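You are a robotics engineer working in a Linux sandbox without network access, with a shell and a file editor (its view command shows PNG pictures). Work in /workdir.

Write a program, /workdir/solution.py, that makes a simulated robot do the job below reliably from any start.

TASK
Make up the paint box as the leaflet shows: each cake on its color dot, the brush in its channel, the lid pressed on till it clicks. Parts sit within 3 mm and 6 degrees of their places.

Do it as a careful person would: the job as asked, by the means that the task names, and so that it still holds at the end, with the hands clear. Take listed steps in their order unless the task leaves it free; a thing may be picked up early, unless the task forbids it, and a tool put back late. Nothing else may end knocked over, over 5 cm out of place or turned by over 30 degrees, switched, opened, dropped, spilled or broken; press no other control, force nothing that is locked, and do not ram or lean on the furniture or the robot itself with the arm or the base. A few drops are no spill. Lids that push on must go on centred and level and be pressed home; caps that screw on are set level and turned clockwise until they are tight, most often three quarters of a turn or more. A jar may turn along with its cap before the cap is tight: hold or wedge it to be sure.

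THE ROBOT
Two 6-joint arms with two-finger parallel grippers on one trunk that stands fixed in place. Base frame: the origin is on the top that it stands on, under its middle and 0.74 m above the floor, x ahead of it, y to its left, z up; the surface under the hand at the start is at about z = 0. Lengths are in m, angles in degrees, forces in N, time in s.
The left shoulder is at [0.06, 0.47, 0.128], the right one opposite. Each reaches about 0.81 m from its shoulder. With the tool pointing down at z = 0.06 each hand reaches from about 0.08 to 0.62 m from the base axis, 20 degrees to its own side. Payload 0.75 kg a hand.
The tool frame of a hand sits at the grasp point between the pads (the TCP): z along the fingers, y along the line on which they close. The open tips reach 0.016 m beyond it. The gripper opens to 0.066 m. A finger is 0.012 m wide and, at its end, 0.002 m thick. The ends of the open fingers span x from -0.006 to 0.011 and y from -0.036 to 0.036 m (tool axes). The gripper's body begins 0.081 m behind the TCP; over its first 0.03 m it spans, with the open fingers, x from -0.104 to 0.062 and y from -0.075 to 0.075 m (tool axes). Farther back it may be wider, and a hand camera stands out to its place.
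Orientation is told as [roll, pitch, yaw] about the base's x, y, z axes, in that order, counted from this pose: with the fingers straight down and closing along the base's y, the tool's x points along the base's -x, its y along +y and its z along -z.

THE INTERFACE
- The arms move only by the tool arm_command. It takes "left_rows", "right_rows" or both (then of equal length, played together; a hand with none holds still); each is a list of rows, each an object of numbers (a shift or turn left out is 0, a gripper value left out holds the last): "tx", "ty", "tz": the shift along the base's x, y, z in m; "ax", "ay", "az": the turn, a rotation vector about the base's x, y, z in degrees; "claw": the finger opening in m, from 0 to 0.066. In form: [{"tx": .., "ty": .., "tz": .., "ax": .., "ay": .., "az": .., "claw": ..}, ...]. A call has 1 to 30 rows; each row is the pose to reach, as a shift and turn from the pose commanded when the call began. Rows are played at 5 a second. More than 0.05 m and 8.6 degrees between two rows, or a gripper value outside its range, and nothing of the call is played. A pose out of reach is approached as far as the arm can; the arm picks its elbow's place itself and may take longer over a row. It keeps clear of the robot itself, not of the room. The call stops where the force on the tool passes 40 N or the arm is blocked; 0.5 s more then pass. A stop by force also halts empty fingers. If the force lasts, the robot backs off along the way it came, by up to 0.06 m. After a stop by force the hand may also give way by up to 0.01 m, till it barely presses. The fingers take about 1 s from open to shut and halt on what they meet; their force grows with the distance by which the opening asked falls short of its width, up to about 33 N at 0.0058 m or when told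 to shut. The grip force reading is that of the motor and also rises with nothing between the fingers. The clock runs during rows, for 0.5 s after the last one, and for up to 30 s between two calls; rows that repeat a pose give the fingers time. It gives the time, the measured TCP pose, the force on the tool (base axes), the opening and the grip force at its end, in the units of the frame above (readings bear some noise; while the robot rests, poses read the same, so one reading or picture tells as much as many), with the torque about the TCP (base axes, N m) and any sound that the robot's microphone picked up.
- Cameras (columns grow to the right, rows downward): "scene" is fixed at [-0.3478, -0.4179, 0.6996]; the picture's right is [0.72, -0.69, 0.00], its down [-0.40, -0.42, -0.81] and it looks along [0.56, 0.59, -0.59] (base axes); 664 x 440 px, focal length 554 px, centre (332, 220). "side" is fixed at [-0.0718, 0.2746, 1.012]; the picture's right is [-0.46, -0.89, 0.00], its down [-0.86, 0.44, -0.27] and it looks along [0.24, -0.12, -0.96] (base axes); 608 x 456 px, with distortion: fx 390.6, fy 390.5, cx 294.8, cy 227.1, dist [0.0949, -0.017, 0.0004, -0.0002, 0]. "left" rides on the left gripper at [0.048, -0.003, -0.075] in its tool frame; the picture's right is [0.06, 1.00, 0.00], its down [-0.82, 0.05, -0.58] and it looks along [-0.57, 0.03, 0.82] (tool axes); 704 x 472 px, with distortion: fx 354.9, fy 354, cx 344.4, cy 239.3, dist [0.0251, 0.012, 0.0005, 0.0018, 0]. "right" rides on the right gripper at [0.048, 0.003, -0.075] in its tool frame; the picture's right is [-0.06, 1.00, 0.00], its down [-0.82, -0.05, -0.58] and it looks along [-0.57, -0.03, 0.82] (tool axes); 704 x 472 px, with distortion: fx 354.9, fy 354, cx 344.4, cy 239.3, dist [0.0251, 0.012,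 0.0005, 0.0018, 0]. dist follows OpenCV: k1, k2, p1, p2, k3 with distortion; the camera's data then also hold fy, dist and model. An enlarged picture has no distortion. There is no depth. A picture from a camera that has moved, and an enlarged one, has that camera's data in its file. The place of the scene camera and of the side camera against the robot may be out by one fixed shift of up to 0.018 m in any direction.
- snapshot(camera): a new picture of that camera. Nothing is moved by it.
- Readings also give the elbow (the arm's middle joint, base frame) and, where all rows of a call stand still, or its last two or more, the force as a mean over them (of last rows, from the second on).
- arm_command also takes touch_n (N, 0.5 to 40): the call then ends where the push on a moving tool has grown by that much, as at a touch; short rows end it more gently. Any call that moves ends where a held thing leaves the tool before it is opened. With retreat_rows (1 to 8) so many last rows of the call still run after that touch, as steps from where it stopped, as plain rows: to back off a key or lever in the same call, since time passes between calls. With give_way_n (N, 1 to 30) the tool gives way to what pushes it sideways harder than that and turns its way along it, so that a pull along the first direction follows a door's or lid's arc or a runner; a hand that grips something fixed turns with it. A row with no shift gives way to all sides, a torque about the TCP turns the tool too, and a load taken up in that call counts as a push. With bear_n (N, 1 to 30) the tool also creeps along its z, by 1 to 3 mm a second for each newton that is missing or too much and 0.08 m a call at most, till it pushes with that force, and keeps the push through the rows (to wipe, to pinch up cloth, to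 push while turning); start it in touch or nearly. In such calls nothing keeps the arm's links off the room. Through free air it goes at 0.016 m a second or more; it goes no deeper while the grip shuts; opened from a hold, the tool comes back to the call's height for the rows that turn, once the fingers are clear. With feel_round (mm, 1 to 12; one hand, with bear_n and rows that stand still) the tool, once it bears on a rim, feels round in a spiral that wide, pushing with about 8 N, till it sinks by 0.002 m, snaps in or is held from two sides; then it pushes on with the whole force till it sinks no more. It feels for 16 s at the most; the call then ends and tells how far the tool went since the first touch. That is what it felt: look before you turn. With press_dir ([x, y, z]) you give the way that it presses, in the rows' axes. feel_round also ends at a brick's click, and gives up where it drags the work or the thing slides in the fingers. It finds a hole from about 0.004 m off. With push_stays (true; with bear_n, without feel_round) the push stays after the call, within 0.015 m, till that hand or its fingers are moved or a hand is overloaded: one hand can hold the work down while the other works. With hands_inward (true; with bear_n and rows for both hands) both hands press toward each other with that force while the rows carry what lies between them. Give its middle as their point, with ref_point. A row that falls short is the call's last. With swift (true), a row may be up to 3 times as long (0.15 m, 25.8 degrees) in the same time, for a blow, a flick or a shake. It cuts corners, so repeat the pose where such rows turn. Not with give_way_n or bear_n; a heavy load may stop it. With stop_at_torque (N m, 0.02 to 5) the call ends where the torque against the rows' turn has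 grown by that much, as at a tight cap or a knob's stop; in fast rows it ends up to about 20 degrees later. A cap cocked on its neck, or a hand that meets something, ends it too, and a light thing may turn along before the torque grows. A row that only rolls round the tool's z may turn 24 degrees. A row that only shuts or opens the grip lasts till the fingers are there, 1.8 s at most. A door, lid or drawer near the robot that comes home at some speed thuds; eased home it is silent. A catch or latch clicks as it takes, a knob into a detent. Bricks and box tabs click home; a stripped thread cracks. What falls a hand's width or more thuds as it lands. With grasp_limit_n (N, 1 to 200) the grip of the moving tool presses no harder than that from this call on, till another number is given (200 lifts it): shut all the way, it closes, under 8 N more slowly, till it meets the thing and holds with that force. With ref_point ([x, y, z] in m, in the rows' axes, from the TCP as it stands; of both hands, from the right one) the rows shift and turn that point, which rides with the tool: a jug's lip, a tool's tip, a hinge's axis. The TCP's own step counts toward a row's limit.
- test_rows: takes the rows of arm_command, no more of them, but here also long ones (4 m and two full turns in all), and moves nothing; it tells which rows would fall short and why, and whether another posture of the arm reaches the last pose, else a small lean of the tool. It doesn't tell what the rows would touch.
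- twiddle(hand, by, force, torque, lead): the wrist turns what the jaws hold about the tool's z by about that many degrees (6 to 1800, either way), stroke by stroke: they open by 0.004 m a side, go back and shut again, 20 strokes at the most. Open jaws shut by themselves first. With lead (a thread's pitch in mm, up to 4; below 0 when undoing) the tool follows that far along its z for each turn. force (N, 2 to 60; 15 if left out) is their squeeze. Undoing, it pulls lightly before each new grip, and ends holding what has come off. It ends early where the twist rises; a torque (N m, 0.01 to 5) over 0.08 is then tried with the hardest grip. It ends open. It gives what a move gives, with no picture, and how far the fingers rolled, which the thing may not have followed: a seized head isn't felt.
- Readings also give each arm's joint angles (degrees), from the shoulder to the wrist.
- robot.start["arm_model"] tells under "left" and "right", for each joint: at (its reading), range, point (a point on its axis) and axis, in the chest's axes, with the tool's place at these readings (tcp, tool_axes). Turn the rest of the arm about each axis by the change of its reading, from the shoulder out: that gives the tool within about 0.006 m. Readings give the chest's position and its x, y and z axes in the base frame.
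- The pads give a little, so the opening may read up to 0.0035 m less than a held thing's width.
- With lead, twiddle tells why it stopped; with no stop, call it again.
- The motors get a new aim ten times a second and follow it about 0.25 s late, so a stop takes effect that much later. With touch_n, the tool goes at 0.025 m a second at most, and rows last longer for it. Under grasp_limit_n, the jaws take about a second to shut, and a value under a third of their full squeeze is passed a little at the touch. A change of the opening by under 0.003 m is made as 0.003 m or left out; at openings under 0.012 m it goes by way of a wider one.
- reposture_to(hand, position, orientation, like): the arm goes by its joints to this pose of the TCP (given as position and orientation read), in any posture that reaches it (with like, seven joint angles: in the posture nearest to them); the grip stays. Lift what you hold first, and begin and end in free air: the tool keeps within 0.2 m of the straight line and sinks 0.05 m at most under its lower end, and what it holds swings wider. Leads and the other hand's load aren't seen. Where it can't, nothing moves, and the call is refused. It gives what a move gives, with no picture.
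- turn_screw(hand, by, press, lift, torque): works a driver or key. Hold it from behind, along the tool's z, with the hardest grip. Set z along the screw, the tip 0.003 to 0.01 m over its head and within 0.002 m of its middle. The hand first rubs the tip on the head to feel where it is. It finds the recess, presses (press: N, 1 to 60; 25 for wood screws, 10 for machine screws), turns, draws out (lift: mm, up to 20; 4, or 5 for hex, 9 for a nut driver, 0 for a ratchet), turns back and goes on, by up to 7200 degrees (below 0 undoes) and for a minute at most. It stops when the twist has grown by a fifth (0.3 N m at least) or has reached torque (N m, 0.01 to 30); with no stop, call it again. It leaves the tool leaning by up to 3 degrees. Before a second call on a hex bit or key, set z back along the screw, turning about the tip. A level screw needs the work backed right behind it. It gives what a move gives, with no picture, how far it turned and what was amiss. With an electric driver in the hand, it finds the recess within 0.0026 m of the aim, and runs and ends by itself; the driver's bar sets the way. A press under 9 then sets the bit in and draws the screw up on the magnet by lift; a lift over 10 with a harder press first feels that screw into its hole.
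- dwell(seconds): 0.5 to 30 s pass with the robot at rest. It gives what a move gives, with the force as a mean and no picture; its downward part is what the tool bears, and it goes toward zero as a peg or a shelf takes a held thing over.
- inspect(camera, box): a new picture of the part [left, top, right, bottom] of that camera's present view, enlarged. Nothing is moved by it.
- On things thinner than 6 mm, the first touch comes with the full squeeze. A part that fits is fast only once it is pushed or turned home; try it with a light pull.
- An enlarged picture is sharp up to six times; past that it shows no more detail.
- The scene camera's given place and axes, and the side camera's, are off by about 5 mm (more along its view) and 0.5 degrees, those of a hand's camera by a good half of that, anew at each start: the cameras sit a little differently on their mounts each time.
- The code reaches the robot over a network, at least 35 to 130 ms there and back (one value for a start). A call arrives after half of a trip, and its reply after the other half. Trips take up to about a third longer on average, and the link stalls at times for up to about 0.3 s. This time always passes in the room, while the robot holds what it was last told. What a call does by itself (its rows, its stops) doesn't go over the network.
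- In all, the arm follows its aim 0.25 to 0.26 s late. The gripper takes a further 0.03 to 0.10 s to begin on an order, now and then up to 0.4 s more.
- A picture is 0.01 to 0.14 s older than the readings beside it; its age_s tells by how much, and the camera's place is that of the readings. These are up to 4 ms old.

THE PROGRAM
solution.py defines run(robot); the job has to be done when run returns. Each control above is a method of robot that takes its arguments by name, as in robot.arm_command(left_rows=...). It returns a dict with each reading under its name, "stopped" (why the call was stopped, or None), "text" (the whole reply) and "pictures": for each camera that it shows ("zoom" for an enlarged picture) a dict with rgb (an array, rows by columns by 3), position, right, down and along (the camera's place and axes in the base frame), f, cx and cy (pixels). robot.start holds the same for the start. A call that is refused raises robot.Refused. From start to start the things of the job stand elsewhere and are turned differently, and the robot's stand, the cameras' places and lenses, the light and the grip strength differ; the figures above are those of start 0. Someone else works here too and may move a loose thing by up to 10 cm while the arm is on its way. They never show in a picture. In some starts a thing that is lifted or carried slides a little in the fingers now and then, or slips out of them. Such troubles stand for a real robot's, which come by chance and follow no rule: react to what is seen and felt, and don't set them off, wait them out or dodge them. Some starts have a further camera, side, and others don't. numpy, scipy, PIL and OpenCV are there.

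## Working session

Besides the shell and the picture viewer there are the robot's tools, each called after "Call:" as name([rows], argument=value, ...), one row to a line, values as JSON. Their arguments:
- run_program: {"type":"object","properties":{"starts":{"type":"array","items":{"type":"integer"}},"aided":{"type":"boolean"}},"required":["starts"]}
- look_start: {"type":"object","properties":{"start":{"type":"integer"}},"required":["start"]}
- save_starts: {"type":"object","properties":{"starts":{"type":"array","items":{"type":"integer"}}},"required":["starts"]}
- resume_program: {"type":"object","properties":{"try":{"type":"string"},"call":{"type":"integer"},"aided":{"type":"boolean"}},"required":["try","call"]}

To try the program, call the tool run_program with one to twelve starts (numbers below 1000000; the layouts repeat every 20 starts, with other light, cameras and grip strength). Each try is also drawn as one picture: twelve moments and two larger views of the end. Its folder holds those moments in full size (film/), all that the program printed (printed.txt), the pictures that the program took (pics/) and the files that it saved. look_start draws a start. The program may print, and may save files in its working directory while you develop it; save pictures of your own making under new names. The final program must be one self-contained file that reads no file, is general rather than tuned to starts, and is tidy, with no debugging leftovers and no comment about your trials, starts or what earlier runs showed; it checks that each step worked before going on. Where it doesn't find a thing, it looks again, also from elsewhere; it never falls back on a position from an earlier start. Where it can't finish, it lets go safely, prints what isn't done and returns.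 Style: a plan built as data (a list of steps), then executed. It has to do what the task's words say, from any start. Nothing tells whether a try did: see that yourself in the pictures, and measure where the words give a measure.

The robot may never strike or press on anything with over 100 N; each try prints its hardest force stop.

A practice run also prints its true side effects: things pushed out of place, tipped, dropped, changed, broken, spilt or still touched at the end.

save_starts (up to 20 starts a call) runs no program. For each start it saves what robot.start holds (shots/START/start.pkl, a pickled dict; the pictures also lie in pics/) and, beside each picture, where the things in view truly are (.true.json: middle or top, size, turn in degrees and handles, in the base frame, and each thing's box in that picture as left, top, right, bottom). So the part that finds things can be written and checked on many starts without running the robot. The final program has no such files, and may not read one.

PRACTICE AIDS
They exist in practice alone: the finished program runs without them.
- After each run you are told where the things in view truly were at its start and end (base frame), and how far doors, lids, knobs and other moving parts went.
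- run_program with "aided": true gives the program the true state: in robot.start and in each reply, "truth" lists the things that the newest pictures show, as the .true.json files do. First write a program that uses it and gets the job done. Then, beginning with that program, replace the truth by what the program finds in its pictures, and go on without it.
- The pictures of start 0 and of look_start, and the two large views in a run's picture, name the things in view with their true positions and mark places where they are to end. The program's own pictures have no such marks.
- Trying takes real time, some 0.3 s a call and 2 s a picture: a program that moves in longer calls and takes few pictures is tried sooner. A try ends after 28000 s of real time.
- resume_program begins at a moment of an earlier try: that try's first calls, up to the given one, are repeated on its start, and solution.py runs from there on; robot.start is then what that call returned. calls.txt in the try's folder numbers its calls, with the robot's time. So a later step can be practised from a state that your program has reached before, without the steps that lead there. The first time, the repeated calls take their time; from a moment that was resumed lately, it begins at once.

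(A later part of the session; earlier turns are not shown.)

View /workdir/runs/033_start101/film.png

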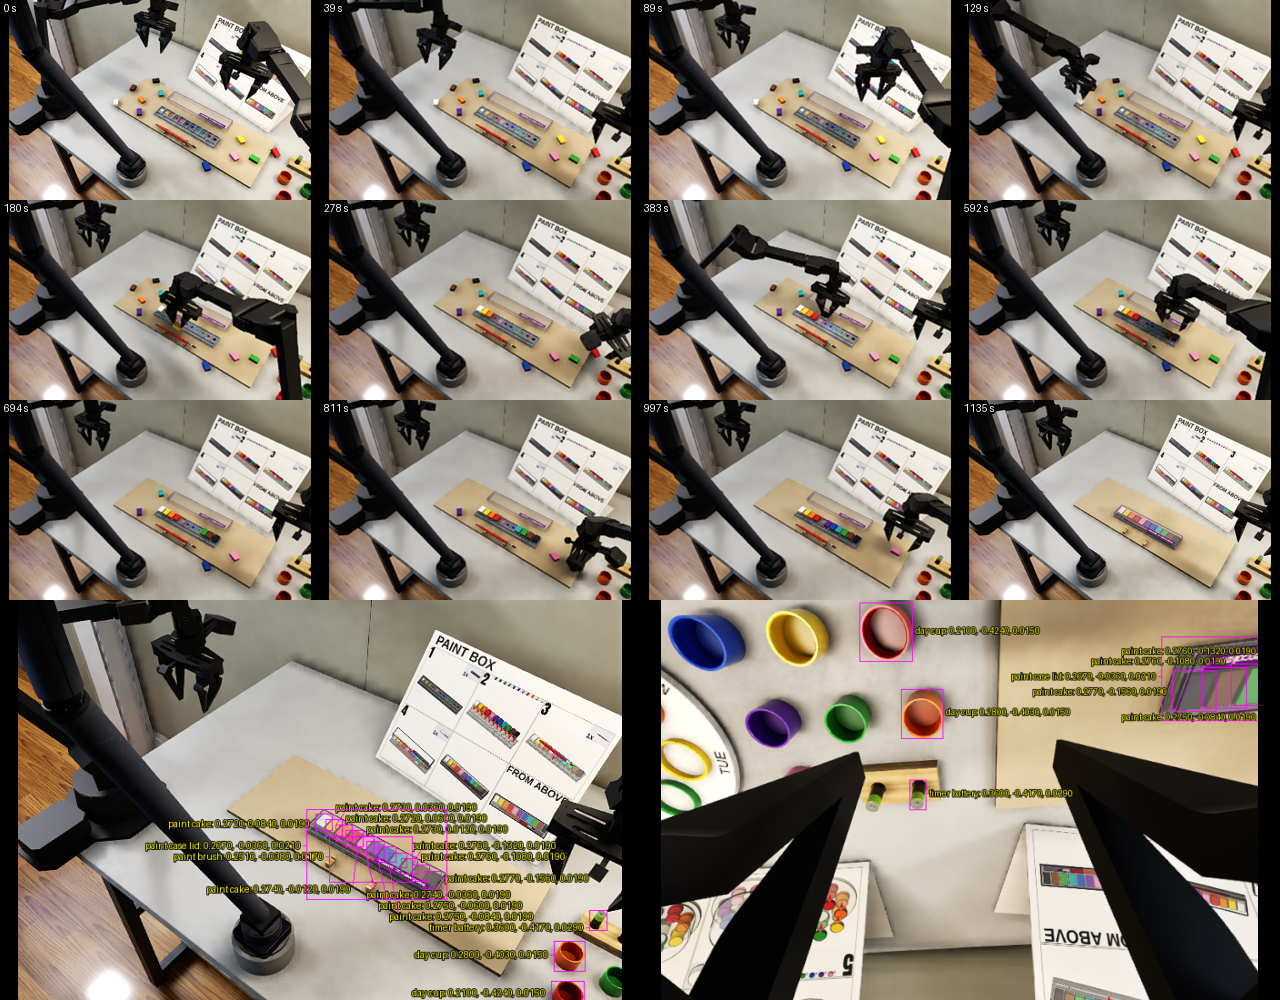

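Call:
run_program(starts=[140,148,134,135,136,137,138,139,141,142,143,146])

```text
start 140: the program ran to its end; ended at 1141 s after 939 calls; force stops 0; side effects: none; picture: runs/034_start140/film.png
truly, at the start (base frame, m): paint cake middle [0.091, 0.337, 0.007], turned -145.0 degrees; paint cake middle [0.27, -0.166, 0.016], turned 0.0 degrees; paint cake middle [0.278, 0.285, 0.016], turned 56.0 degrees; paint cake middle [0.405, -0.244, 0.011], turned -31.0 degrees; paint cake middle [0.401, -0.189, 0.016], turned 3.0 degrees; paint cake middle [0.2, 0.255, 0.016], turned -142.0 degrees; paint cake middle [0.281, -0.243, 0.011], turned -53.0 degrees; paint cake middle [0.362, 0.26, 0.016], turned -86.0 degrees; paint cake middle [0.242, -0.116, 0.016], turned 61.0 degrees; paint cake middle [0.384, 0.383, 0.007], turned -98.0 degrees; paint cake middle [0.397, 0.306, 0.016], turned 51.0 degrees; paint brush middle [0.202, 0.07, 0.022], turned -90.0 degrees; paint case lid middle [0.363, 0.07, 0.018], turned -90.0 degrees; paint case middle [0.272, 0.07, 0.013], turned -90.0 degrees; paint kit board middle [0.297, 0.07, 0.011], turned -90.0 degrees; timer battery middle [0.36, -0.317, 0.029], turned -90.0 degrees
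truly, at the end (base frame, m): paint cake middle [0.275, 0.198, 0.019], turned -89.0 degrees; paint cake middle [0.275, 0.173, 0.019], turned 90.0 degrees; paint cake middle [0.276, 0.149, 0.019], turned -90.0 degrees; paint cake middle [0.276, 0.125, 0.019], turned 91.0 degrees; paint cake middle [0.276, 0.102, 0.019], turned 91.0 degrees; paint cake middle [0.276, 0.078, 0.019], turned 90.0 degrees; paint cake middle [0.276, 0.053, 0.019], turned 90.0 degrees; paint cake middle [0.277, 0.029, 0.019], turned -89.0 degrees; paint cake middle [0.277, 0.005, 0.019], turned 90.0 degrees; paint cake middle [0.277, -0.019, 0.019], turned 91.0 degrees; paint cake middle [0.277, -0.042, 0.019], turned -89.0 degrees; paint brush middle [0.252, 0.078, 0.017], turned -89.0 degrees; paint case lid middle [0.269, 0.077, 0.021], turned -89.0 degrees; day cup middle [0.21, -0.397, 0.015], turned -90.0 degrees; day cup middle [0.28, -0.375, 0.015], turned -90.0 degrees; day cup middle [0.21, -0.324, 0.015], turned -90.0 degrees
Trying to have every cake on its dot: the blue cake isn't seen at its well
Done: the cakes and the brush are in, and the lid has clicked shut.

start 148: the program ran to its end; ended at 992 s after 854 calls; force stops 0; side effects: none; picture: runs/034_start148/film.png
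truly, at the start (base frame, m): paint cake middle [0.129, 0.288, 0.007], turned 150.0 degrees; paint cake middle [0.179, -0.165, 0.013], turned -135.0 degrees; paint cake middle [0.173, 0.092, 0.01], turned -21.0 degrees; paint cake middle [0.25, -0.304, 0.016], turned 86.0 degrees; paint cake middle [0.185, -0.347, 0.01], turned 109.0 degrees; paint cake middle [0.287, 0.248, 0.016], turned 74.0 degrees; paint cake middle [0.385, -0.32, 0.016], turned -113.0 degrees; paint cake middle [0.218, 0.162, 0.016], turned -121.0 degrees; paint cake middle [0.276, -0.258, 0.016], turned -26.0 degrees; paint cake middle [0.398, 0.266, 0.016], turned 166.0 degrees; paint cake middle [0.402, 0.202, 0.016], turned -96.0 degrees; paint brush middle [0.202, -0.03, 0.022], turned -90.0 degrees; paint case lid middle [0.363, -0.03, 0.018], turned -90.0 degrees; timer battery middle [0.36, -0.417, 0.029], turned -90.0 degrees; paint case middle [0.272, -0.03, 0.013], turned -90.0 degrees; paint kit board middle [0.297, -0.03, 0.011], turned -90.0 degrees
truly, at the end (base frame, m): paint cake middle [0.275, 0.09, 0.019], turned 90.0 degrees; paint cake middle [0.275, 0.066, 0.019], turned 90.0 degrees; paint cake middle [0.275, 0.042, 0.019], turned -90.0 degrees; paint cake middle [0.276, 0.018, 0.019], turned -90.0 degrees; paint cake middle [0.276, -0.006, 0.019], turned -90.0 degrees; paint cake middle [0.276, -0.031, 0.019], turned 90.0 degrees; paint cake middle [0.276, -0.054, 0.019], turned 90.0 degrees; paint cake middle [0.276, -0.079, 0.019], turned -89.0 degrees; paint cake middle [0.276, -0.102, 0.019], turned 90.0 degrees; paint cake middle [0.276, -0.126, 0.019], turned 90.0 degrees; paint cake middle [0.276, -0.15, 0.019], turned 90.0 degrees; paint brush middle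 [0.252, -0.031, 0.017], turned -90.0 degrees; paint case lid middle [0.269, -0.03, 0.021], turned -90.0 degrees; day cup middle [0.21, -0.424, 0.015], turned -90.0 degrees; day cup middle [0.28, -0.403, 0.015], turned -90.0 degrees; timer battery middle [0.36, -0.417, 0.029], turned -90.0 degrees
Trying to put the green cake on its dot: the green cake wasn't at its place any more
Done: the cakes and the brush are in, and the lid has clicked shut.

start 134: the program ran to its end; ended at 1342 s after 1269 calls; force stops 0; side effects: none; picture: runs/034_start134/film.png
truly, at the start (base frame, m): paint cake middle [0.195, 0.306, 0.016], turned -175.0 degrees; paint cake middle [0.27, -0.175, 0.016], turned 18.0 degrees; paint cake middle [0.253, 0.221, 0.016], turned 28.0 degrees; paint cake middle [0.342, -0.166, 0.016], turned 119.0 degrees; paint cake middle [0.319, -0.257, 0.016], turned 41.0 degrees; paint cake middle [0.207, 0.144, 0.016], turned -74.0 degrees; paint cake middle [0.383, -0.227, 0.016], turned 81.0 degrees; paint cake middle [0.42, 0.287, 0.011], turned -90.0 degrees; paint cake middle [0.429, -0.271, 0.01], turned -154.0 degrees; paint cake middle [0.203, -0.125, 0.016], turned -83.0 degrees; paint cake middle [0.172, 0.201, 0.011], turned -134.0 degrees; paint brush middle [0.202, 0.02, 0.022], turned -90.0 degrees; paint case lid middle [0.363, 0.02, 0.018], turned -90.0 degrees; paint kit board middle [0.297, 0.02, 0.011], turned -90.0 degrees; paint case middle [0.272, 0.02, 0.013], turned -90.0 degrees; timer battery middle [0.36, -0.367, 0.029], turned -90.0 degrees
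truly, at the end (base frame, m): paint cake middle [0.273, 0.153, 0.019], turned 91.0 degrees; paint cake middle [0.274, 0.129, 0.019], turned -89.0 degrees; paint cake middle [0.274, 0.105, 0.019], turned -90.0 degrees; paint cake middle [0.274, 0.081, 0.019], turned 91.0 degrees; paint cake middle [0.274, 0.057, 0.019], turned -89.0 degrees; paint cake middle [0.275, 0.033, 0.019], turned -90.0 degrees; paint cake middle [0.275, 0.009, 0.019], turned -90.0 degrees; paint cake middle [0.275, -0.015, 0.019], turned 91.0 degrees; paint cake middle [0.275, -0.04, 0.019], turned 90.0 degrees; paint cake middle [0.275, -0.063, 0.019], turned 90.0 degrees; paint cake middle [0.276, -0.088, 0.019], turned -89.0 degrees; paint brush middle [0.251, 0.033, 0.017], turned -89.0 degrees; paint case lid middle [0.268, 0.033, 0.021], turned -89.0 degrees; day cup middle [0.21, -0.374, 0.015], turned -90.0 degrees; day cup middle [0.28, -0.353, 0.015], turned -90.0 degrees; day cup middle [0.21, -0.447, 0.015], turned -90.0 degrees
Trying to put the red cake on its dot: the red cake wasn't at its place any more
Trying to put the green cake on its dot: the fingers closed to 0 mm on the green cake
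Trying to put the green cake on its dot: the fingers closed to 0 mm on the green cake
Trying to put the green cake on its dot: the right hand can't get there
Trying to put the green cake on its dot: the right hand can't get there
Trying to have every cake on its dot: the right hand can't get there
Trying to have every cake on its dot: the right hand can't get there
Trying to have every cake on its dot: the right hand can't get there
Trying to have every cake on its dot: the right hand can't get there
Done: the cakes and the brush are in, and the lid has clicked shut.

start 135: the program ran to its end; ended at 998 s after 797 calls; force stops 0; side effects: none; picture: runs/034_start135/film.png
truly, at the start (base frame, m): paint cake middle [0.112, 0.312, 0.007], turned 86.0 degrees; paint cake middle [0.314, -0.264, 0.016], turned -125.0 degrees; paint cake middle [0.342, 0.284, 0.007], turned -104.0 degrees; paint cake middle [0.394, -0.323, 0.016], turned -31.0 degrees; paint cake middle [0.209, -0.165, 0.016], turned -37.0 degrees; paint cake middle [0.309, 0.141, 0.016], turned -1.0 degrees; paint cake middle [0.36, -0.199, 0.016], turned 101.0 degrees; paint cake middle [0.237, 0.165, 0.016], turned 101.0 degrees; paint cake middle [0.183, -0.285, 0.014], turned -145.0 degrees; paint cake middle [0.288, 0.255, 0.016], turned 96.0 degrees; paint cake middle [0.334, 0.217, 0.016], turned 92.0 degrees; paint brush middle [0.202, -0.03, 0.022], turned -90.0 degrees; paint case lid middle [0.363, -0.03, 0.018], turned -90.0 degrees; paint box leaflet middle [0.558, 0.073, 0.133], turned -93.0 degrees; paint case middle [0.272, -0.03, 0.013], turned -90.0 degrees; paint kit board middle [0.297, -0.03, 0.011], turned -90.0 degrees
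truly, at the end (base frame, m): paint cake middle [0.277, 0.082, 0.019], turned -90.0 degrees; paint cake middle [0.277, 0.058, 0.019], turned 90.0 degrees; paint cake middle [0.277, 0.034, 0.019], turned 90.0 degrees; paint cake middle [0.276, 0.01, 0.019], turned -90.0 degrees; paint cake middle [0.277, -0.015, 0.019], turned 90.0 degrees; paint cake middle [0.277, -0.038, 0.019], turned -90.0 degrees; paint cake middle [0.277, -0.062, 0.019], turned -90.0 degrees; paint cake middle [0.277, -0.086, 0.019], turned -90.0 degrees; paint cake middle [0.277, -0.11, 0.019], turned -91.0 degrees; paint cake middle [0.277, -0.134, 0.019], turned -90.0 degrees; paint cake middle [0.277, -0.158, 0.019], turned 90.0 degrees; paint brush middle [0.253, -0.039, 0.017], turned -90.0 degrees; paint case lid middle [0.27, -0.039, 0.021], turned -90.0 degrees; day cup middle [0.28, -0.403, 0.015], turned -90.0 degrees; day cup middle [0.21, -0.424, 0.015], turned -90.0 degrees; timer battery middle [0.36, -0.417, 0.029], turned -90.0 degrees
Done: the cakes and the brush are in, and the lid has clicked shut.

start 136: the program ran to its end; ended at 992 s after 879 calls; force stops 0; side effects: none; picture: runs/034_start136/film.png
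truly, at the start (base frame, m): paint cake middle [0.154, 0.323, 0.007], turned 52.0 degrees; paint cake middle [0.42, -0.266, 0.012], turned -57.0 degrees; paint cake middle [0.329, 0.274, 0.014], turned -30.0 degrees; paint cake middle [0.172, -0.246, 0.007], turned 3.0 degrees; paint cake middle [0.328, -0.206, 0.016], turned -56.0 degrees; paint cake middle [0.221, 0.206, 0.016], turned -143.0 degrees; paint cake middle [0.345, -0.337, 0.013], turned 47.0 degrees; paint cake middle [0.349, 0.213, 0.016], turned -158.0 degrees; paint cake middle [0.169, -0.333, 0.007], turned 42.0 degrees; paint cake middle [0.173, 0.151, 0.011], turned 127.0 degrees; paint cake middle [0.403, 0.256, 0.016], turned -118.0 degrees; paint brush middle [0.202, -0.03, 0.022], turned -90.0 degrees; paint case lid middle [0.363, -0.03, 0.018], turned -90.0 degrees; timer battery middle [0.36, -0.417, 0.029], turned -90.0 degrees; day cup middle [0.28, -0.403, 0.015], turned -90.0 degrees; paint case middle [0.272, -0.03, 0.013], turned -90.0 degrees
truly, at the end (base frame, m): paint cake middle [0.273, 0.083, 0.019], turned 91.0 degrees; paint cake middle [0.273, 0.058, 0.019], turned 91.0 degrees; paint cake middle [0.273, 0.035, 0.019], turned -89.0 degrees; paint cake middle [0.274, 0.011, 0.019], turned 91.0 degrees; paint cake middle [0.274, -0.014, 0.019], turned 91.0 degrees; paint cake middle [0.275, -0.038, 0.019], turned -89.0 degrees; paint cake middle [0.275, -0.062, 0.019], turned 91.0 degrees; paint cake middle [0.275, -0.086, 0.019], turned 91.0 degrees; paint cake middle [0.276, -0.11, 0.019], turned 91.0 degrees; paint cake middle [0.276, -0.134, 0.019], turned -89.0 degrees; paint cake middle [0.277, -0.158, 0.019], turned 91.0 degrees; paint brush middle [0.251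, -0.038, 0.017], turned -89.0 degrees; paint case lid middle [0.268, -0.038, 0.021], turned -89.0 degrees; day cup middle [0.28, -0.403, 0.015], turned -90.0 degrees; timer battery middle [0.36, -0.417, 0.029], turned -90.0 degrees; day cup middle [0.21, -0.424, 0.015], turned -90.0 degrees
Done: the cakes and the brush are in, and the lid has clicked shut.

start 137: the program ran to its end; ended at 1027 s after 873 calls; force stops 0; side effects: none; picture: runs/034_start137/film.png
truly, at the start (base frame, m): paint cake middle [0.203, 0.285, 0.011], turned -43.0 degrees; paint cake middle [0.277, -0.26, 0.016], turned 103.0 degrees; paint cake middle [0.298, 0.137, 0.016], turned 6.0 degrees; paint cake middle [0.388, -0.343, 0.011], turned 133.0 degrees; paint cake middle [0.36, -0.257, 0.016], turned -31.0 degrees; paint cake middle [0.404, 0.281, 0.007], turned 86.0 degrees; paint cake middle [0.201, -0.219, 0.016], turned -122.0 degrees; paint cake middle [0.419, 0.232, 0.012], turned -132.0 degrees; paint cake middle [0.177, -0.322, 0.01], turned 4.0 degrees; paint cake middle [0.209, 0.131, 0.016], turned 32.0 degrees; paint cake middle [0.35, 0.241, 0.016], turned -115.0 degrees; paint brush middle [0.202, -0.03, 0.022], turned -90.0 degrees; paint case lid middle [0.363, -0.03, 0.018], turned -90.0 degrees; paint case middle [0.272, -0.03, 0.013], turned -90.0 degrees; paint kit board middle [0.297, -0.03, 0.011], turned -90.0 degrees; paint box leaflet middle [0.578, -0.024, 0.133], turned -83.0 degrees
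truly, at the end (base frame, m): paint cake middle [0.276, 0.091, 0.019], turned -90.0 degrees; paint cake middle [0.276, 0.067, 0.019], turned 90.0 degrees; paint cake middle [0.276, 0.043, 0.019], turned -90.0 degrees; paint cake middle [0.276, 0.019, 0.019], turned -90.0 degrees; paint cake middle [0.276, -0.005, 0.019], turned -90.0 degrees; paint cake middle [0.277, -0.029, 0.019], turned -90.0 degrees; paint cake middle [0.277, -0.053, 0.019], turned -90.0 degrees; paint cake middle [0.277, -0.077, 0.019], turned 91.0 degrees; paint cake middle [0.277, -0.101, 0.019], turned 90.0 degrees; paint cake middle [0.277, -0.125, 0.019], turned 90.0 degrees; paint cake middle [0.277, -0.149, 0.019], turned 90.0 degrees; paint brush middle [0.253, -0.03, 0.017], turned -90.0 degrees; paint case lid middle [0.27, -0.029, 0.021], turned -90.0 degrees; day cup middle [0.21, -0.424, 0.015], turned -90.0 degrees; day cup middle [0.28, -0.403, 0.015], turned -90.0 degrees; timer battery middle [0.36, -0.417, 0.029], turned -90.0 degrees
Done: the cakes and the brush are in, and the lid has clicked shut.

start 138: the program ran to its end; ended at 920 s after 783 calls; force stops 0; side effects: none; picture: runs/034_start138/film.png
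truly, at the start (base frame, m): paint cake middle [0.247, 0.332, 0.016], turned 150.0 degrees; paint cake middle [0.389, -0.183, 0.016], turned -86.0 degrees; paint cake middle [0.332, 0.361, 0.016], turned 138.0 degrees; paint cake middle [0.316, -0.158, 0.016], turned 103.0 degrees; paint cake middle [0.183, -0.112, 0.015], turned 120.0 degrees; paint cake middle [0.312, 0.312, 0.016], turned -174.0 degrees; paint cake middle [0.212, -0.244, 0.01], turned 109.0 degrees; paint cake middle [0.362, 0.26, 0.016], turned -86.0 degrees; paint cake middle [0.268, -0.249, 0.007], turned -81.0 degrees; paint cake middle [0.296, 0.243, 0.016], turned 163.0 degrees; paint cake middle [0.237, 0.275, 0.016], turned -28.0 degrees; paint brush middle [0.202, 0.07, 0.022], turned -90.0 degrees; paint case lid middle [0.363, 0.07, 0.018], turned -90.0 degrees; paint case middle [0.272, 0.07, 0.013], turned -90.0 degrees; paint kit board middle [0.297, 0.07, 0.011], turned -90.0 degrees; paint box leaflet middle [0.536, -0.04, 0.133], turned -92.0 degrees
truly, at the end (base frame, m): paint cake middle [0.277, 0.203, 0.019], turned 91.0 degrees; paint cake middle [0.277, 0.179, 0.019], turned -89.0 degrees; paint cake middle [0.277, 0.155, 0.019], turned 91.0 degrees; paint cake middle [0.278, 0.131, 0.019], turned -89.0 degrees; paint cake middle [0.278, 0.107, 0.019], turned -89.0 degrees; paint cake middle [0.278, 0.083, 0.019], turned 91.0 degrees; paint cake middle [0.279, 0.059, 0.019], turned -90.0 degrees; paint cake middle [0.279, 0.035, 0.019], turned -89.0 degrees; paint cake middle [0.279, 0.011, 0.019], turned 91.0 degrees; paint cake middle [0.28, -0.013, 0.019], turned 91.0 degrees; paint cake middle [0.28, -0.037, 0.019], turned 91.0 degrees; paint brush middle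 [0.255, 0.083, 0.017], turned -89.0 degrees; paint case lid middle [0.271, 0.083, 0.021], turned -89.0 degrees; day cup middle [0.21, -0.397, 0.015], turned -90.0 degrees; day cup middle [0.28, -0.375, 0.015], turned -90.0 degrees; day cup middle [0.21, -0.324, 0.015], turned -90.0 degrees
Done: the cakes and the brush are in, and the lid has clicked shut.

start 139: the program ran to its end; ended at 956 s after 825 calls; force stops 0; side effects: none; picture: runs/034_start139/film.png
truly, at the start (base frame, m): paint cake middle [0.18, 0.235, 0.013], turned 96.0 degrees; paint cake middle [0.178, -0.343, 0.007], turned 17.0 degrees; paint cake middle [0.306, 0.281, 0.012], turned 133.0 degrees; paint cake middle [0.247, -0.263, 0.016], turned 79.0 degrees; paint cake middle [0.386, -0.334, 0.014], turned -35.0 degrees; paint cake middle [0.355, 0.203, 0.016], turned -121.0 degrees; paint cake middle [0.324, -0.262, 0.016], turned -61.0 degrees; paint cake middle [0.283, 0.157, 0.016], turned -96.0 degrees; paint cake middle [0.183, -0.175, 0.014], turned -131.0 degrees; paint cake middle [0.285, 0.202, 0.016], turned -50.0 degrees; paint cake middle [0.4, 0.26, 0.016], turned 180.0 degrees; paint brush middle [0.202, -0.03, 0.022], turned -90.0 degrees; paint case lid middle [0.363, -0.03, 0.018], turned -90.0 degrees; timer battery middle [0.36, -0.417, 0.029], turned -90.0 degrees; paint box leaflet middle [0.557, -0.103, 0.133], turned -95.0 degrees; day cup middle [0.28, -0.403, 0.015], turned -90.0 degrees
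truly, at the end (base frame, m): paint cake middle [0.278, 0.083, 0.019], turned 90.0 degrees; paint cake middle [0.278, 0.059, 0.019], turned -90.0 degrees; paint cake middle [0.278, 0.035, 0.019], turned 90.0 degrees; paint cake middle [0.278, 0.011, 0.019], turned 90.0 degrees; paint cake middle [0.278, -0.013, 0.019], turned -89.0 degrees; paint cake middle [0.278, -0.037, 0.019], turned 90.0 degrees; paint cake middle [0.278, -0.061, 0.019], turned 91.0 degrees; paint cake middle [0.278, -0.085, 0.019], turned -90.0 degrees; paint cake middle [0.278, -0.109, 0.019], turned -90.0 degrees; paint cake middle [0.278, -0.133, 0.019], turned 90.0 degrees; paint cake middle [0.278, -0.157, 0.019], turned 90.0 degrees; paint brush middle [0.255, -0.037, 0.017], turned -90.0 degrees; paint case lid middle [0.271, -0.037, 0.021], turned -90.0 degrees; day cup middle [0.28, -0.403, 0.015], turned -90.0 degrees; day cup middle [0.21, -0.424, 0.015], turned -90.0 degrees; timer battery middle [0.36, -0.417, 0.029], turned -90.0 degrees
Done: the cakes and the brush are in, and the lid has clicked shut.

start 141: the program ran to its end; ended at 980 s after 821 calls; force stops 0; side effects: none; picture: runs/034_start141/film.png
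truly, at the start (base frame, m): paint cake middle [0.197, 0.262, 0.016], turned -52.0 degrees; paint cake middle [0.335, -0.226, 0.016], turned 145.0 degrees; paint cake middle [0.273, 0.189, 0.016], turned 162.0 degrees; paint cake middle [0.361, -0.345, 0.011], turned 148.0 degrees; paint cake middle [0.256, -0.239, 0.016], turned -27.0 degrees; paint cake middle [0.215, 0.153, 0.016], turned 132.0 degrees; paint cake middle [0.17, -0.18, 0.007], turned 143.0 degrees; paint cake middle [0.353, 0.15, 0.016], turned -44.0 degrees; paint cake middle [0.288, -0.297, 0.016], turned 177.0 degrees; paint cake middle [0.308, 0.267, 0.016], turned 107.0 degrees; paint cake middle [0.406, 0.218, 0.016], turned -132.0 degrees; paint brush middle [0.202, -0.03, 0.022], turned -90.0 degrees; paint case lid middle [0.363, -0.03, 0.018], turned -90.0 degrees; paint case middle [0.272, -0.03, 0.013], turned -90.0 degrees; paint kit board middle [0.297, -0.03, 0.011], turned -90.0 degrees; paint box leaflet middle [0.571, -0.103, 0.133], turned -101.0 degrees
truly, at the end (base frame, m): paint cake middle [0.278, 0.079, 0.019], turned -90.0 degrees; paint cake middle [0.278, 0.056, 0.019], turned 90.0 degrees; paint cake middle [0.278, 0.031, 0.019], turned 90.0 degrees; paint cake middle [0.278, 0.008, 0.019], turned 90.0 degrees; paint cake middle [0.278, -0.016, 0.019], turned 90.0 degrees; paint cake middle [0.278, -0.04, 0.019], turned -90.0 degrees; paint cake middle [0.278, -0.065, 0.019], turned -91.0 degrees; paint cake middle [0.278, -0.088, 0.019], turned 90.0 degrees; paint cake middle [0.278, -0.112, 0.019], turned -90.0 degrees; paint cake middle [0.278, -0.136, 0.019], turned -90.0 degrees; paint cake middle [0.278, -0.161, 0.019], turned -90.0 degrees; paint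 brush middle [0.253, -0.041, 0.017], turned -90.0 degrees; paint case lid middle [0.271, -0.041, 0.021], turned -90.0 degrees; day cup middle [0.21, -0.424, 0.015], turned -90.0 degrees; day cup middle [0.28, -0.403, 0.015], turned -90.0 degrees; timer battery middle [0.36, -0.417, 0.029], turned -90.0 degrees
Trying to put the red cake on its dot: the fingers closed to 0 mm on the red cake
Done: the cakes and the brush are in, and the lid has clicked shut.

start 142: the program ran to its end; ended at 958 s after 790 calls; force stops 0; side effects: none; picture: runs/034_start142/film.png
truly, at the start (base frame, m): paint cake middle [0.268, 0.348, 0.007], turned 148.0 degrees; paint cake middle [0.216, -0.242, 0.016], turned 11.0 degrees; paint cake middle [0.316, 0.187, 0.016], turned -174.0 degrees; paint cake middle [0.274, -0.31, 0.016], turned -149.0 degrees; paint cake middle [0.388, -0.3, 0.016], turned 145.0 degrees; paint cake middle [0.201, 0.178, 0.016], turned -48.0 degrees; paint cake middle [0.172, -0.295, 0.01], turned 21.0 degrees; paint cake middle [0.417, 0.258, 0.012], turned -92.0 degrees; paint cake middle [0.343, -0.282, 0.016], turned 155.0 degrees; paint cake middle [0.355, 0.155, 0.016], turned 175.0 degrees; paint cake middle [0.347, 0.287, 0.007], turned 120.0 degrees; paint brush middle [0.202, -0.03, 0.022], turned -90.0 degrees; paint case lid middle [0.363, -0.03, 0.018], turned -90.0 degrees; paint case middle [0.272, -0.03, 0.013], turned -90.0 degrees; paint kit board middle [0.297, -0.03, 0.011], turned -90.0 degrees; paint box leaflet middle [0.567, -0.111, 0.133], turned -103.0 degrees
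truly, at the end (base frame, m): paint cake middle [0.273, 0.082, 0.019], turned 91.0 degrees; paint cake middle [0.273, 0.058, 0.019], turned -89.0 degrees; paint cake middle [0.273, 0.034, 0.019], turned 90.0 degrees; paint cake middle [0.273, 0.01, 0.019], turned -89.0 degrees; paint cake middle [0.273, -0.015, 0.019], turned 91.0 degrees; paint cake middle [0.274, -0.039, 0.019], turned 91.0 degrees; paint cake middle [0.275, -0.063, 0.019], turned 91.0 degrees; paint cake middle [0.275, -0.086, 0.019], turned -89.0 degrees; paint cake middle [0.274, -0.11, 0.019], turned -89.0 degrees; paint cake middle [0.275, -0.134, 0.019], turned -89.0 degrees; paint cake middle [0.275, -0.159, 0.019], turned -89.0 degrees; paint brush middle [0.25, -0.041, 0.017], turned -89.0 degrees; paint case lid middle [0.267, -0.039, 0.021], turned -89.0 degrees; day cup middle [0.21, -0.424, 0.015], turned -90.0 degrees; day cup middle [0.28, -0.403, 0.015], turned -90.0 degrees; timer battery middle [0.36, -0.417, 0.029], turned -90.0 degrees
Done: the cakes and the brush are in, and the lid has clicked shut.

start 143: the program ran to its end; ended at 905 s after 797 calls; force stops 0; side effects: none; picture: runs/034_start143/film.png
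truly, at the start (base frame, m): paint cake middle [0.194, 0.274, 0.014], turned -177.0 degrees; paint cake middle [0.227, -0.233, 0.016], turned 126.0 degrees; paint cake middle [0.299, 0.22, 0.016], turned -177.0 degrees; paint cake middle [0.425, -0.265, 0.007], turned -12.0 degrees; paint cake middle [0.328, -0.269, 0.016], turned 43.0 degrees; paint cake middle [0.191, 0.18, 0.016], turned -114.0 degrees; paint cake middle [0.281, -0.316, 0.016], turned 103.0 degrees; paint cake middle [0.42, 0.222, 0.007], turned -3.0 degrees; paint cake middle [0.353, -0.224, 0.016], turned 74.0 degrees; paint cake middle [0.199, 0.122, 0.016], turned -159.0 degrees; paint cake middle [0.244, 0.152, 0.016], turned 102.0 degrees; paint brush middle [0.202, -0.03, 0.022], turned -90.0 degrees; paint case lid middle [0.363, -0.03, 0.018], turned -90.0 degrees; paint case middle [0.272, -0.03, 0.013], turned -90.0 degrees; paint kit board middle [0.297, -0.03, 0.011], turned -90.0 degrees; paint box leaflet middle [0.558, 0.01, 0.133], turned -94.0 degrees
truly, at the end (base frame, m): paint cake middle [0.275, 0.089, 0.019], turned -90.0 degrees; paint cake middle [0.275, 0.065, 0.019], turned 90.0 degrees; paint cake middle [0.275, 0.041, 0.019], turned 90.0 degrees; paint cake middle [0.275, 0.017, 0.019], turned 90.0 degrees; paint cake middle [0.275, -0.007, 0.019], turned 90.0 degrees; paint cake middle [0.275, -0.031, 0.019], turned -90.0 degrees; paint cake middle [0.276, -0.055, 0.019], turned -90.0 degrees; paint cake middle [0.276, -0.079, 0.019], turned -90.0 degrees; paint cake middle [0.276, -0.103, 0.019], turned 90.0 degrees; paint cake middle [0.276, -0.127, 0.019], turned -90.0 degrees; paint cake middle [0.276, -0.151, 0.019], turned -90.0 degrees; paint brush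 middle [0.252, -0.031, 0.017], turned -90.0 degrees; paint case lid middle [0.268, -0.031, 0.021], turned -90.0 degrees; day cup middle [0.21, -0.424, 0.015], turned -90.0 degrees; day cup middle [0.28, -0.403, 0.015], turned -90.0 degrees; timer battery middle [0.36, -0.417, 0.029], turned -90.0 degrees
Done: the cakes and the brush are in, and the lid has clicked shut.

start 146: the program ran to its end; ended at 926 s after 797 calls; force stops 0; side effects: none; picture: runs/034_start146/film.png
truly, at the start (base frame, m): paint cake middle [0.188, 0.23, 0.016], turned 169.0 degrees; paint cake middle [0.418, -0.282, 0.012], turned 124.0 degrees; paint cake middle [0.359, 0.183, 0.016], turned -100.0 degrees; paint cake middle [0.353, -0.346, 0.011], turned 127.0 degrees; paint cake middle [0.257, -0.257, 0.016], turned 7.0 degrees; paint cake middle [0.191, 0.16, 0.016], turned 92.0 degrees; paint cake middle [0.265, -0.338, 0.012], turned 126.0 degrees; paint cake middle [0.406, 0.211, 0.016], turned -176.0 degrees; paint cake middle [0.182, -0.301, 0.014], turned 31.0 degrees; paint cake middle [0.294, 0.263, 0.016], turned -151.0 degrees; paint cake middle [0.372, 0.274, 0.014], turned 140.0 degrees; paint brush middle [0.202, -0.03, 0.022], turned -90.0 degrees; paint case lid middle [0.364, -0.011, 0.018], turned -96.0 degrees; paint case middle [0.272, -0.03, 0.013], turned -90.0 degrees; paint kit board middle [0.297, -0.03, 0.011], turned -90.0 degrees; paint box leaflet middle [0.565, 0.086, 0.133], turned -84.0 degrees
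truly, at the end (base frame, m): paint cake middle [0.276, 0.084, 0.019], turned 91.0 degrees; paint cake middle [0.276, 0.06, 0.019], turned -89.0 degrees; paint cake middle [0.276, 0.036, 0.019], turned 91.0 degrees; paint cake middle [0.277, 0.012, 0.019], turned -89.0 degrees; paint cake middle [0.277, -0.012, 0.019], turned 91.0 degrees; paint cake middle [0.277, -0.036, 0.019], turned -89.0 degrees; paint cake middle [0.278, -0.06, 0.019], turned 91.0 degrees; paint cake middle [0.278, -0.084, 0.019], turned 91.0 degrees; paint cake middle [0.278, -0.108, 0.019], turned 91.0 degrees; paint cake middle [0.278, -0.132, 0.019], turned -89.0 degrees; paint cake middle [0.279, -0.156, 0.019], turned 91.0 degrees; paint brush middle [0.254, -0.037, 0.017], turned -89.0 degrees; paint case lid middle [0.27, -0.036, 0.021], turned -89.0 degrees; day cup middle [0.28, -0.403, 0.015], turned -90.0 degrees; day cup middle [0.21, -0.424, 0.015], turned -90.0 degrees; timer battery middle [0.36, -0.417, 0.029], turned -90.0 degrees
Done: the cakes and the brush are in, and the lid has clicked shut.
```

View /workdir/runs/034_start134/film.png

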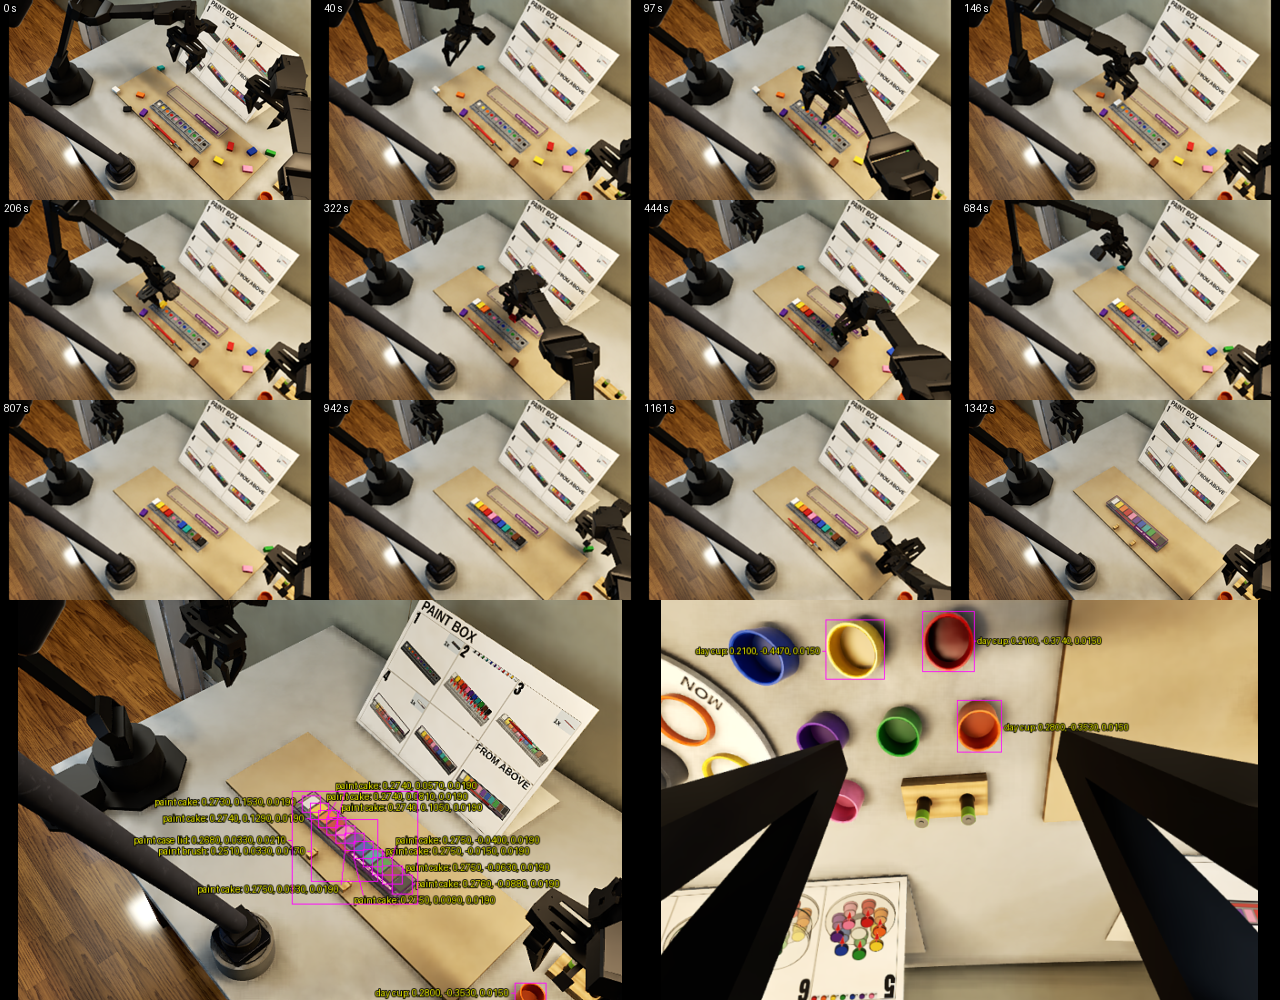

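```bash
cd /workdir && ls runs/034_start134 && ls runs/034_start134/pics | wc -l && cat runs/034_start134/printed.txt && head -5 runs/034_start134/calls.txt && wc -l src/*.py
```

```text
calls.txt
film
film.png
pics
printed.txt
solution.py
352
Trying to put the red cake on its dot: the red cake wasn't at its place any more
Trying to put the green cake on its dot: the fingers closed to 0 mm on the green cake
Trying to put the green cake on its dot: the fingers closed to 0 mm on the green cake
Trying to put the green cake on its dot: the right hand can't get there
Trying to put the green cake on its dot: the right hand can't get there
Trying to have every cake on its dot: the right hand can't get there
Trying to have every cake on its dot: the right hand can't get there
Trying to have every cake on its dot: the right hand can't get there
Trying to have every cake on its dot: the right hand can't get there
Done: the cakes and the brush are in, and the lid has clicked shut.
1 2.6 s arm_command
2 4.8 s arm_command
3 5.0 s inspect
4 7.5 s arm_command
5 7.6 s inspect
   114 src/a_geo.py
   193 src/b_view.py
   294 src/c_arm.py
   207 src/d_case.py
   242 src/e_cakes.py
    78 src/ee_long.py
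   116 src/f_room.py
   294 src/g_bench.py
   239 src/h_cakes.py
   105 src/i_brush.py
    96 src/j_lid.py
   100 src/k_plan.py
  2078 total
```

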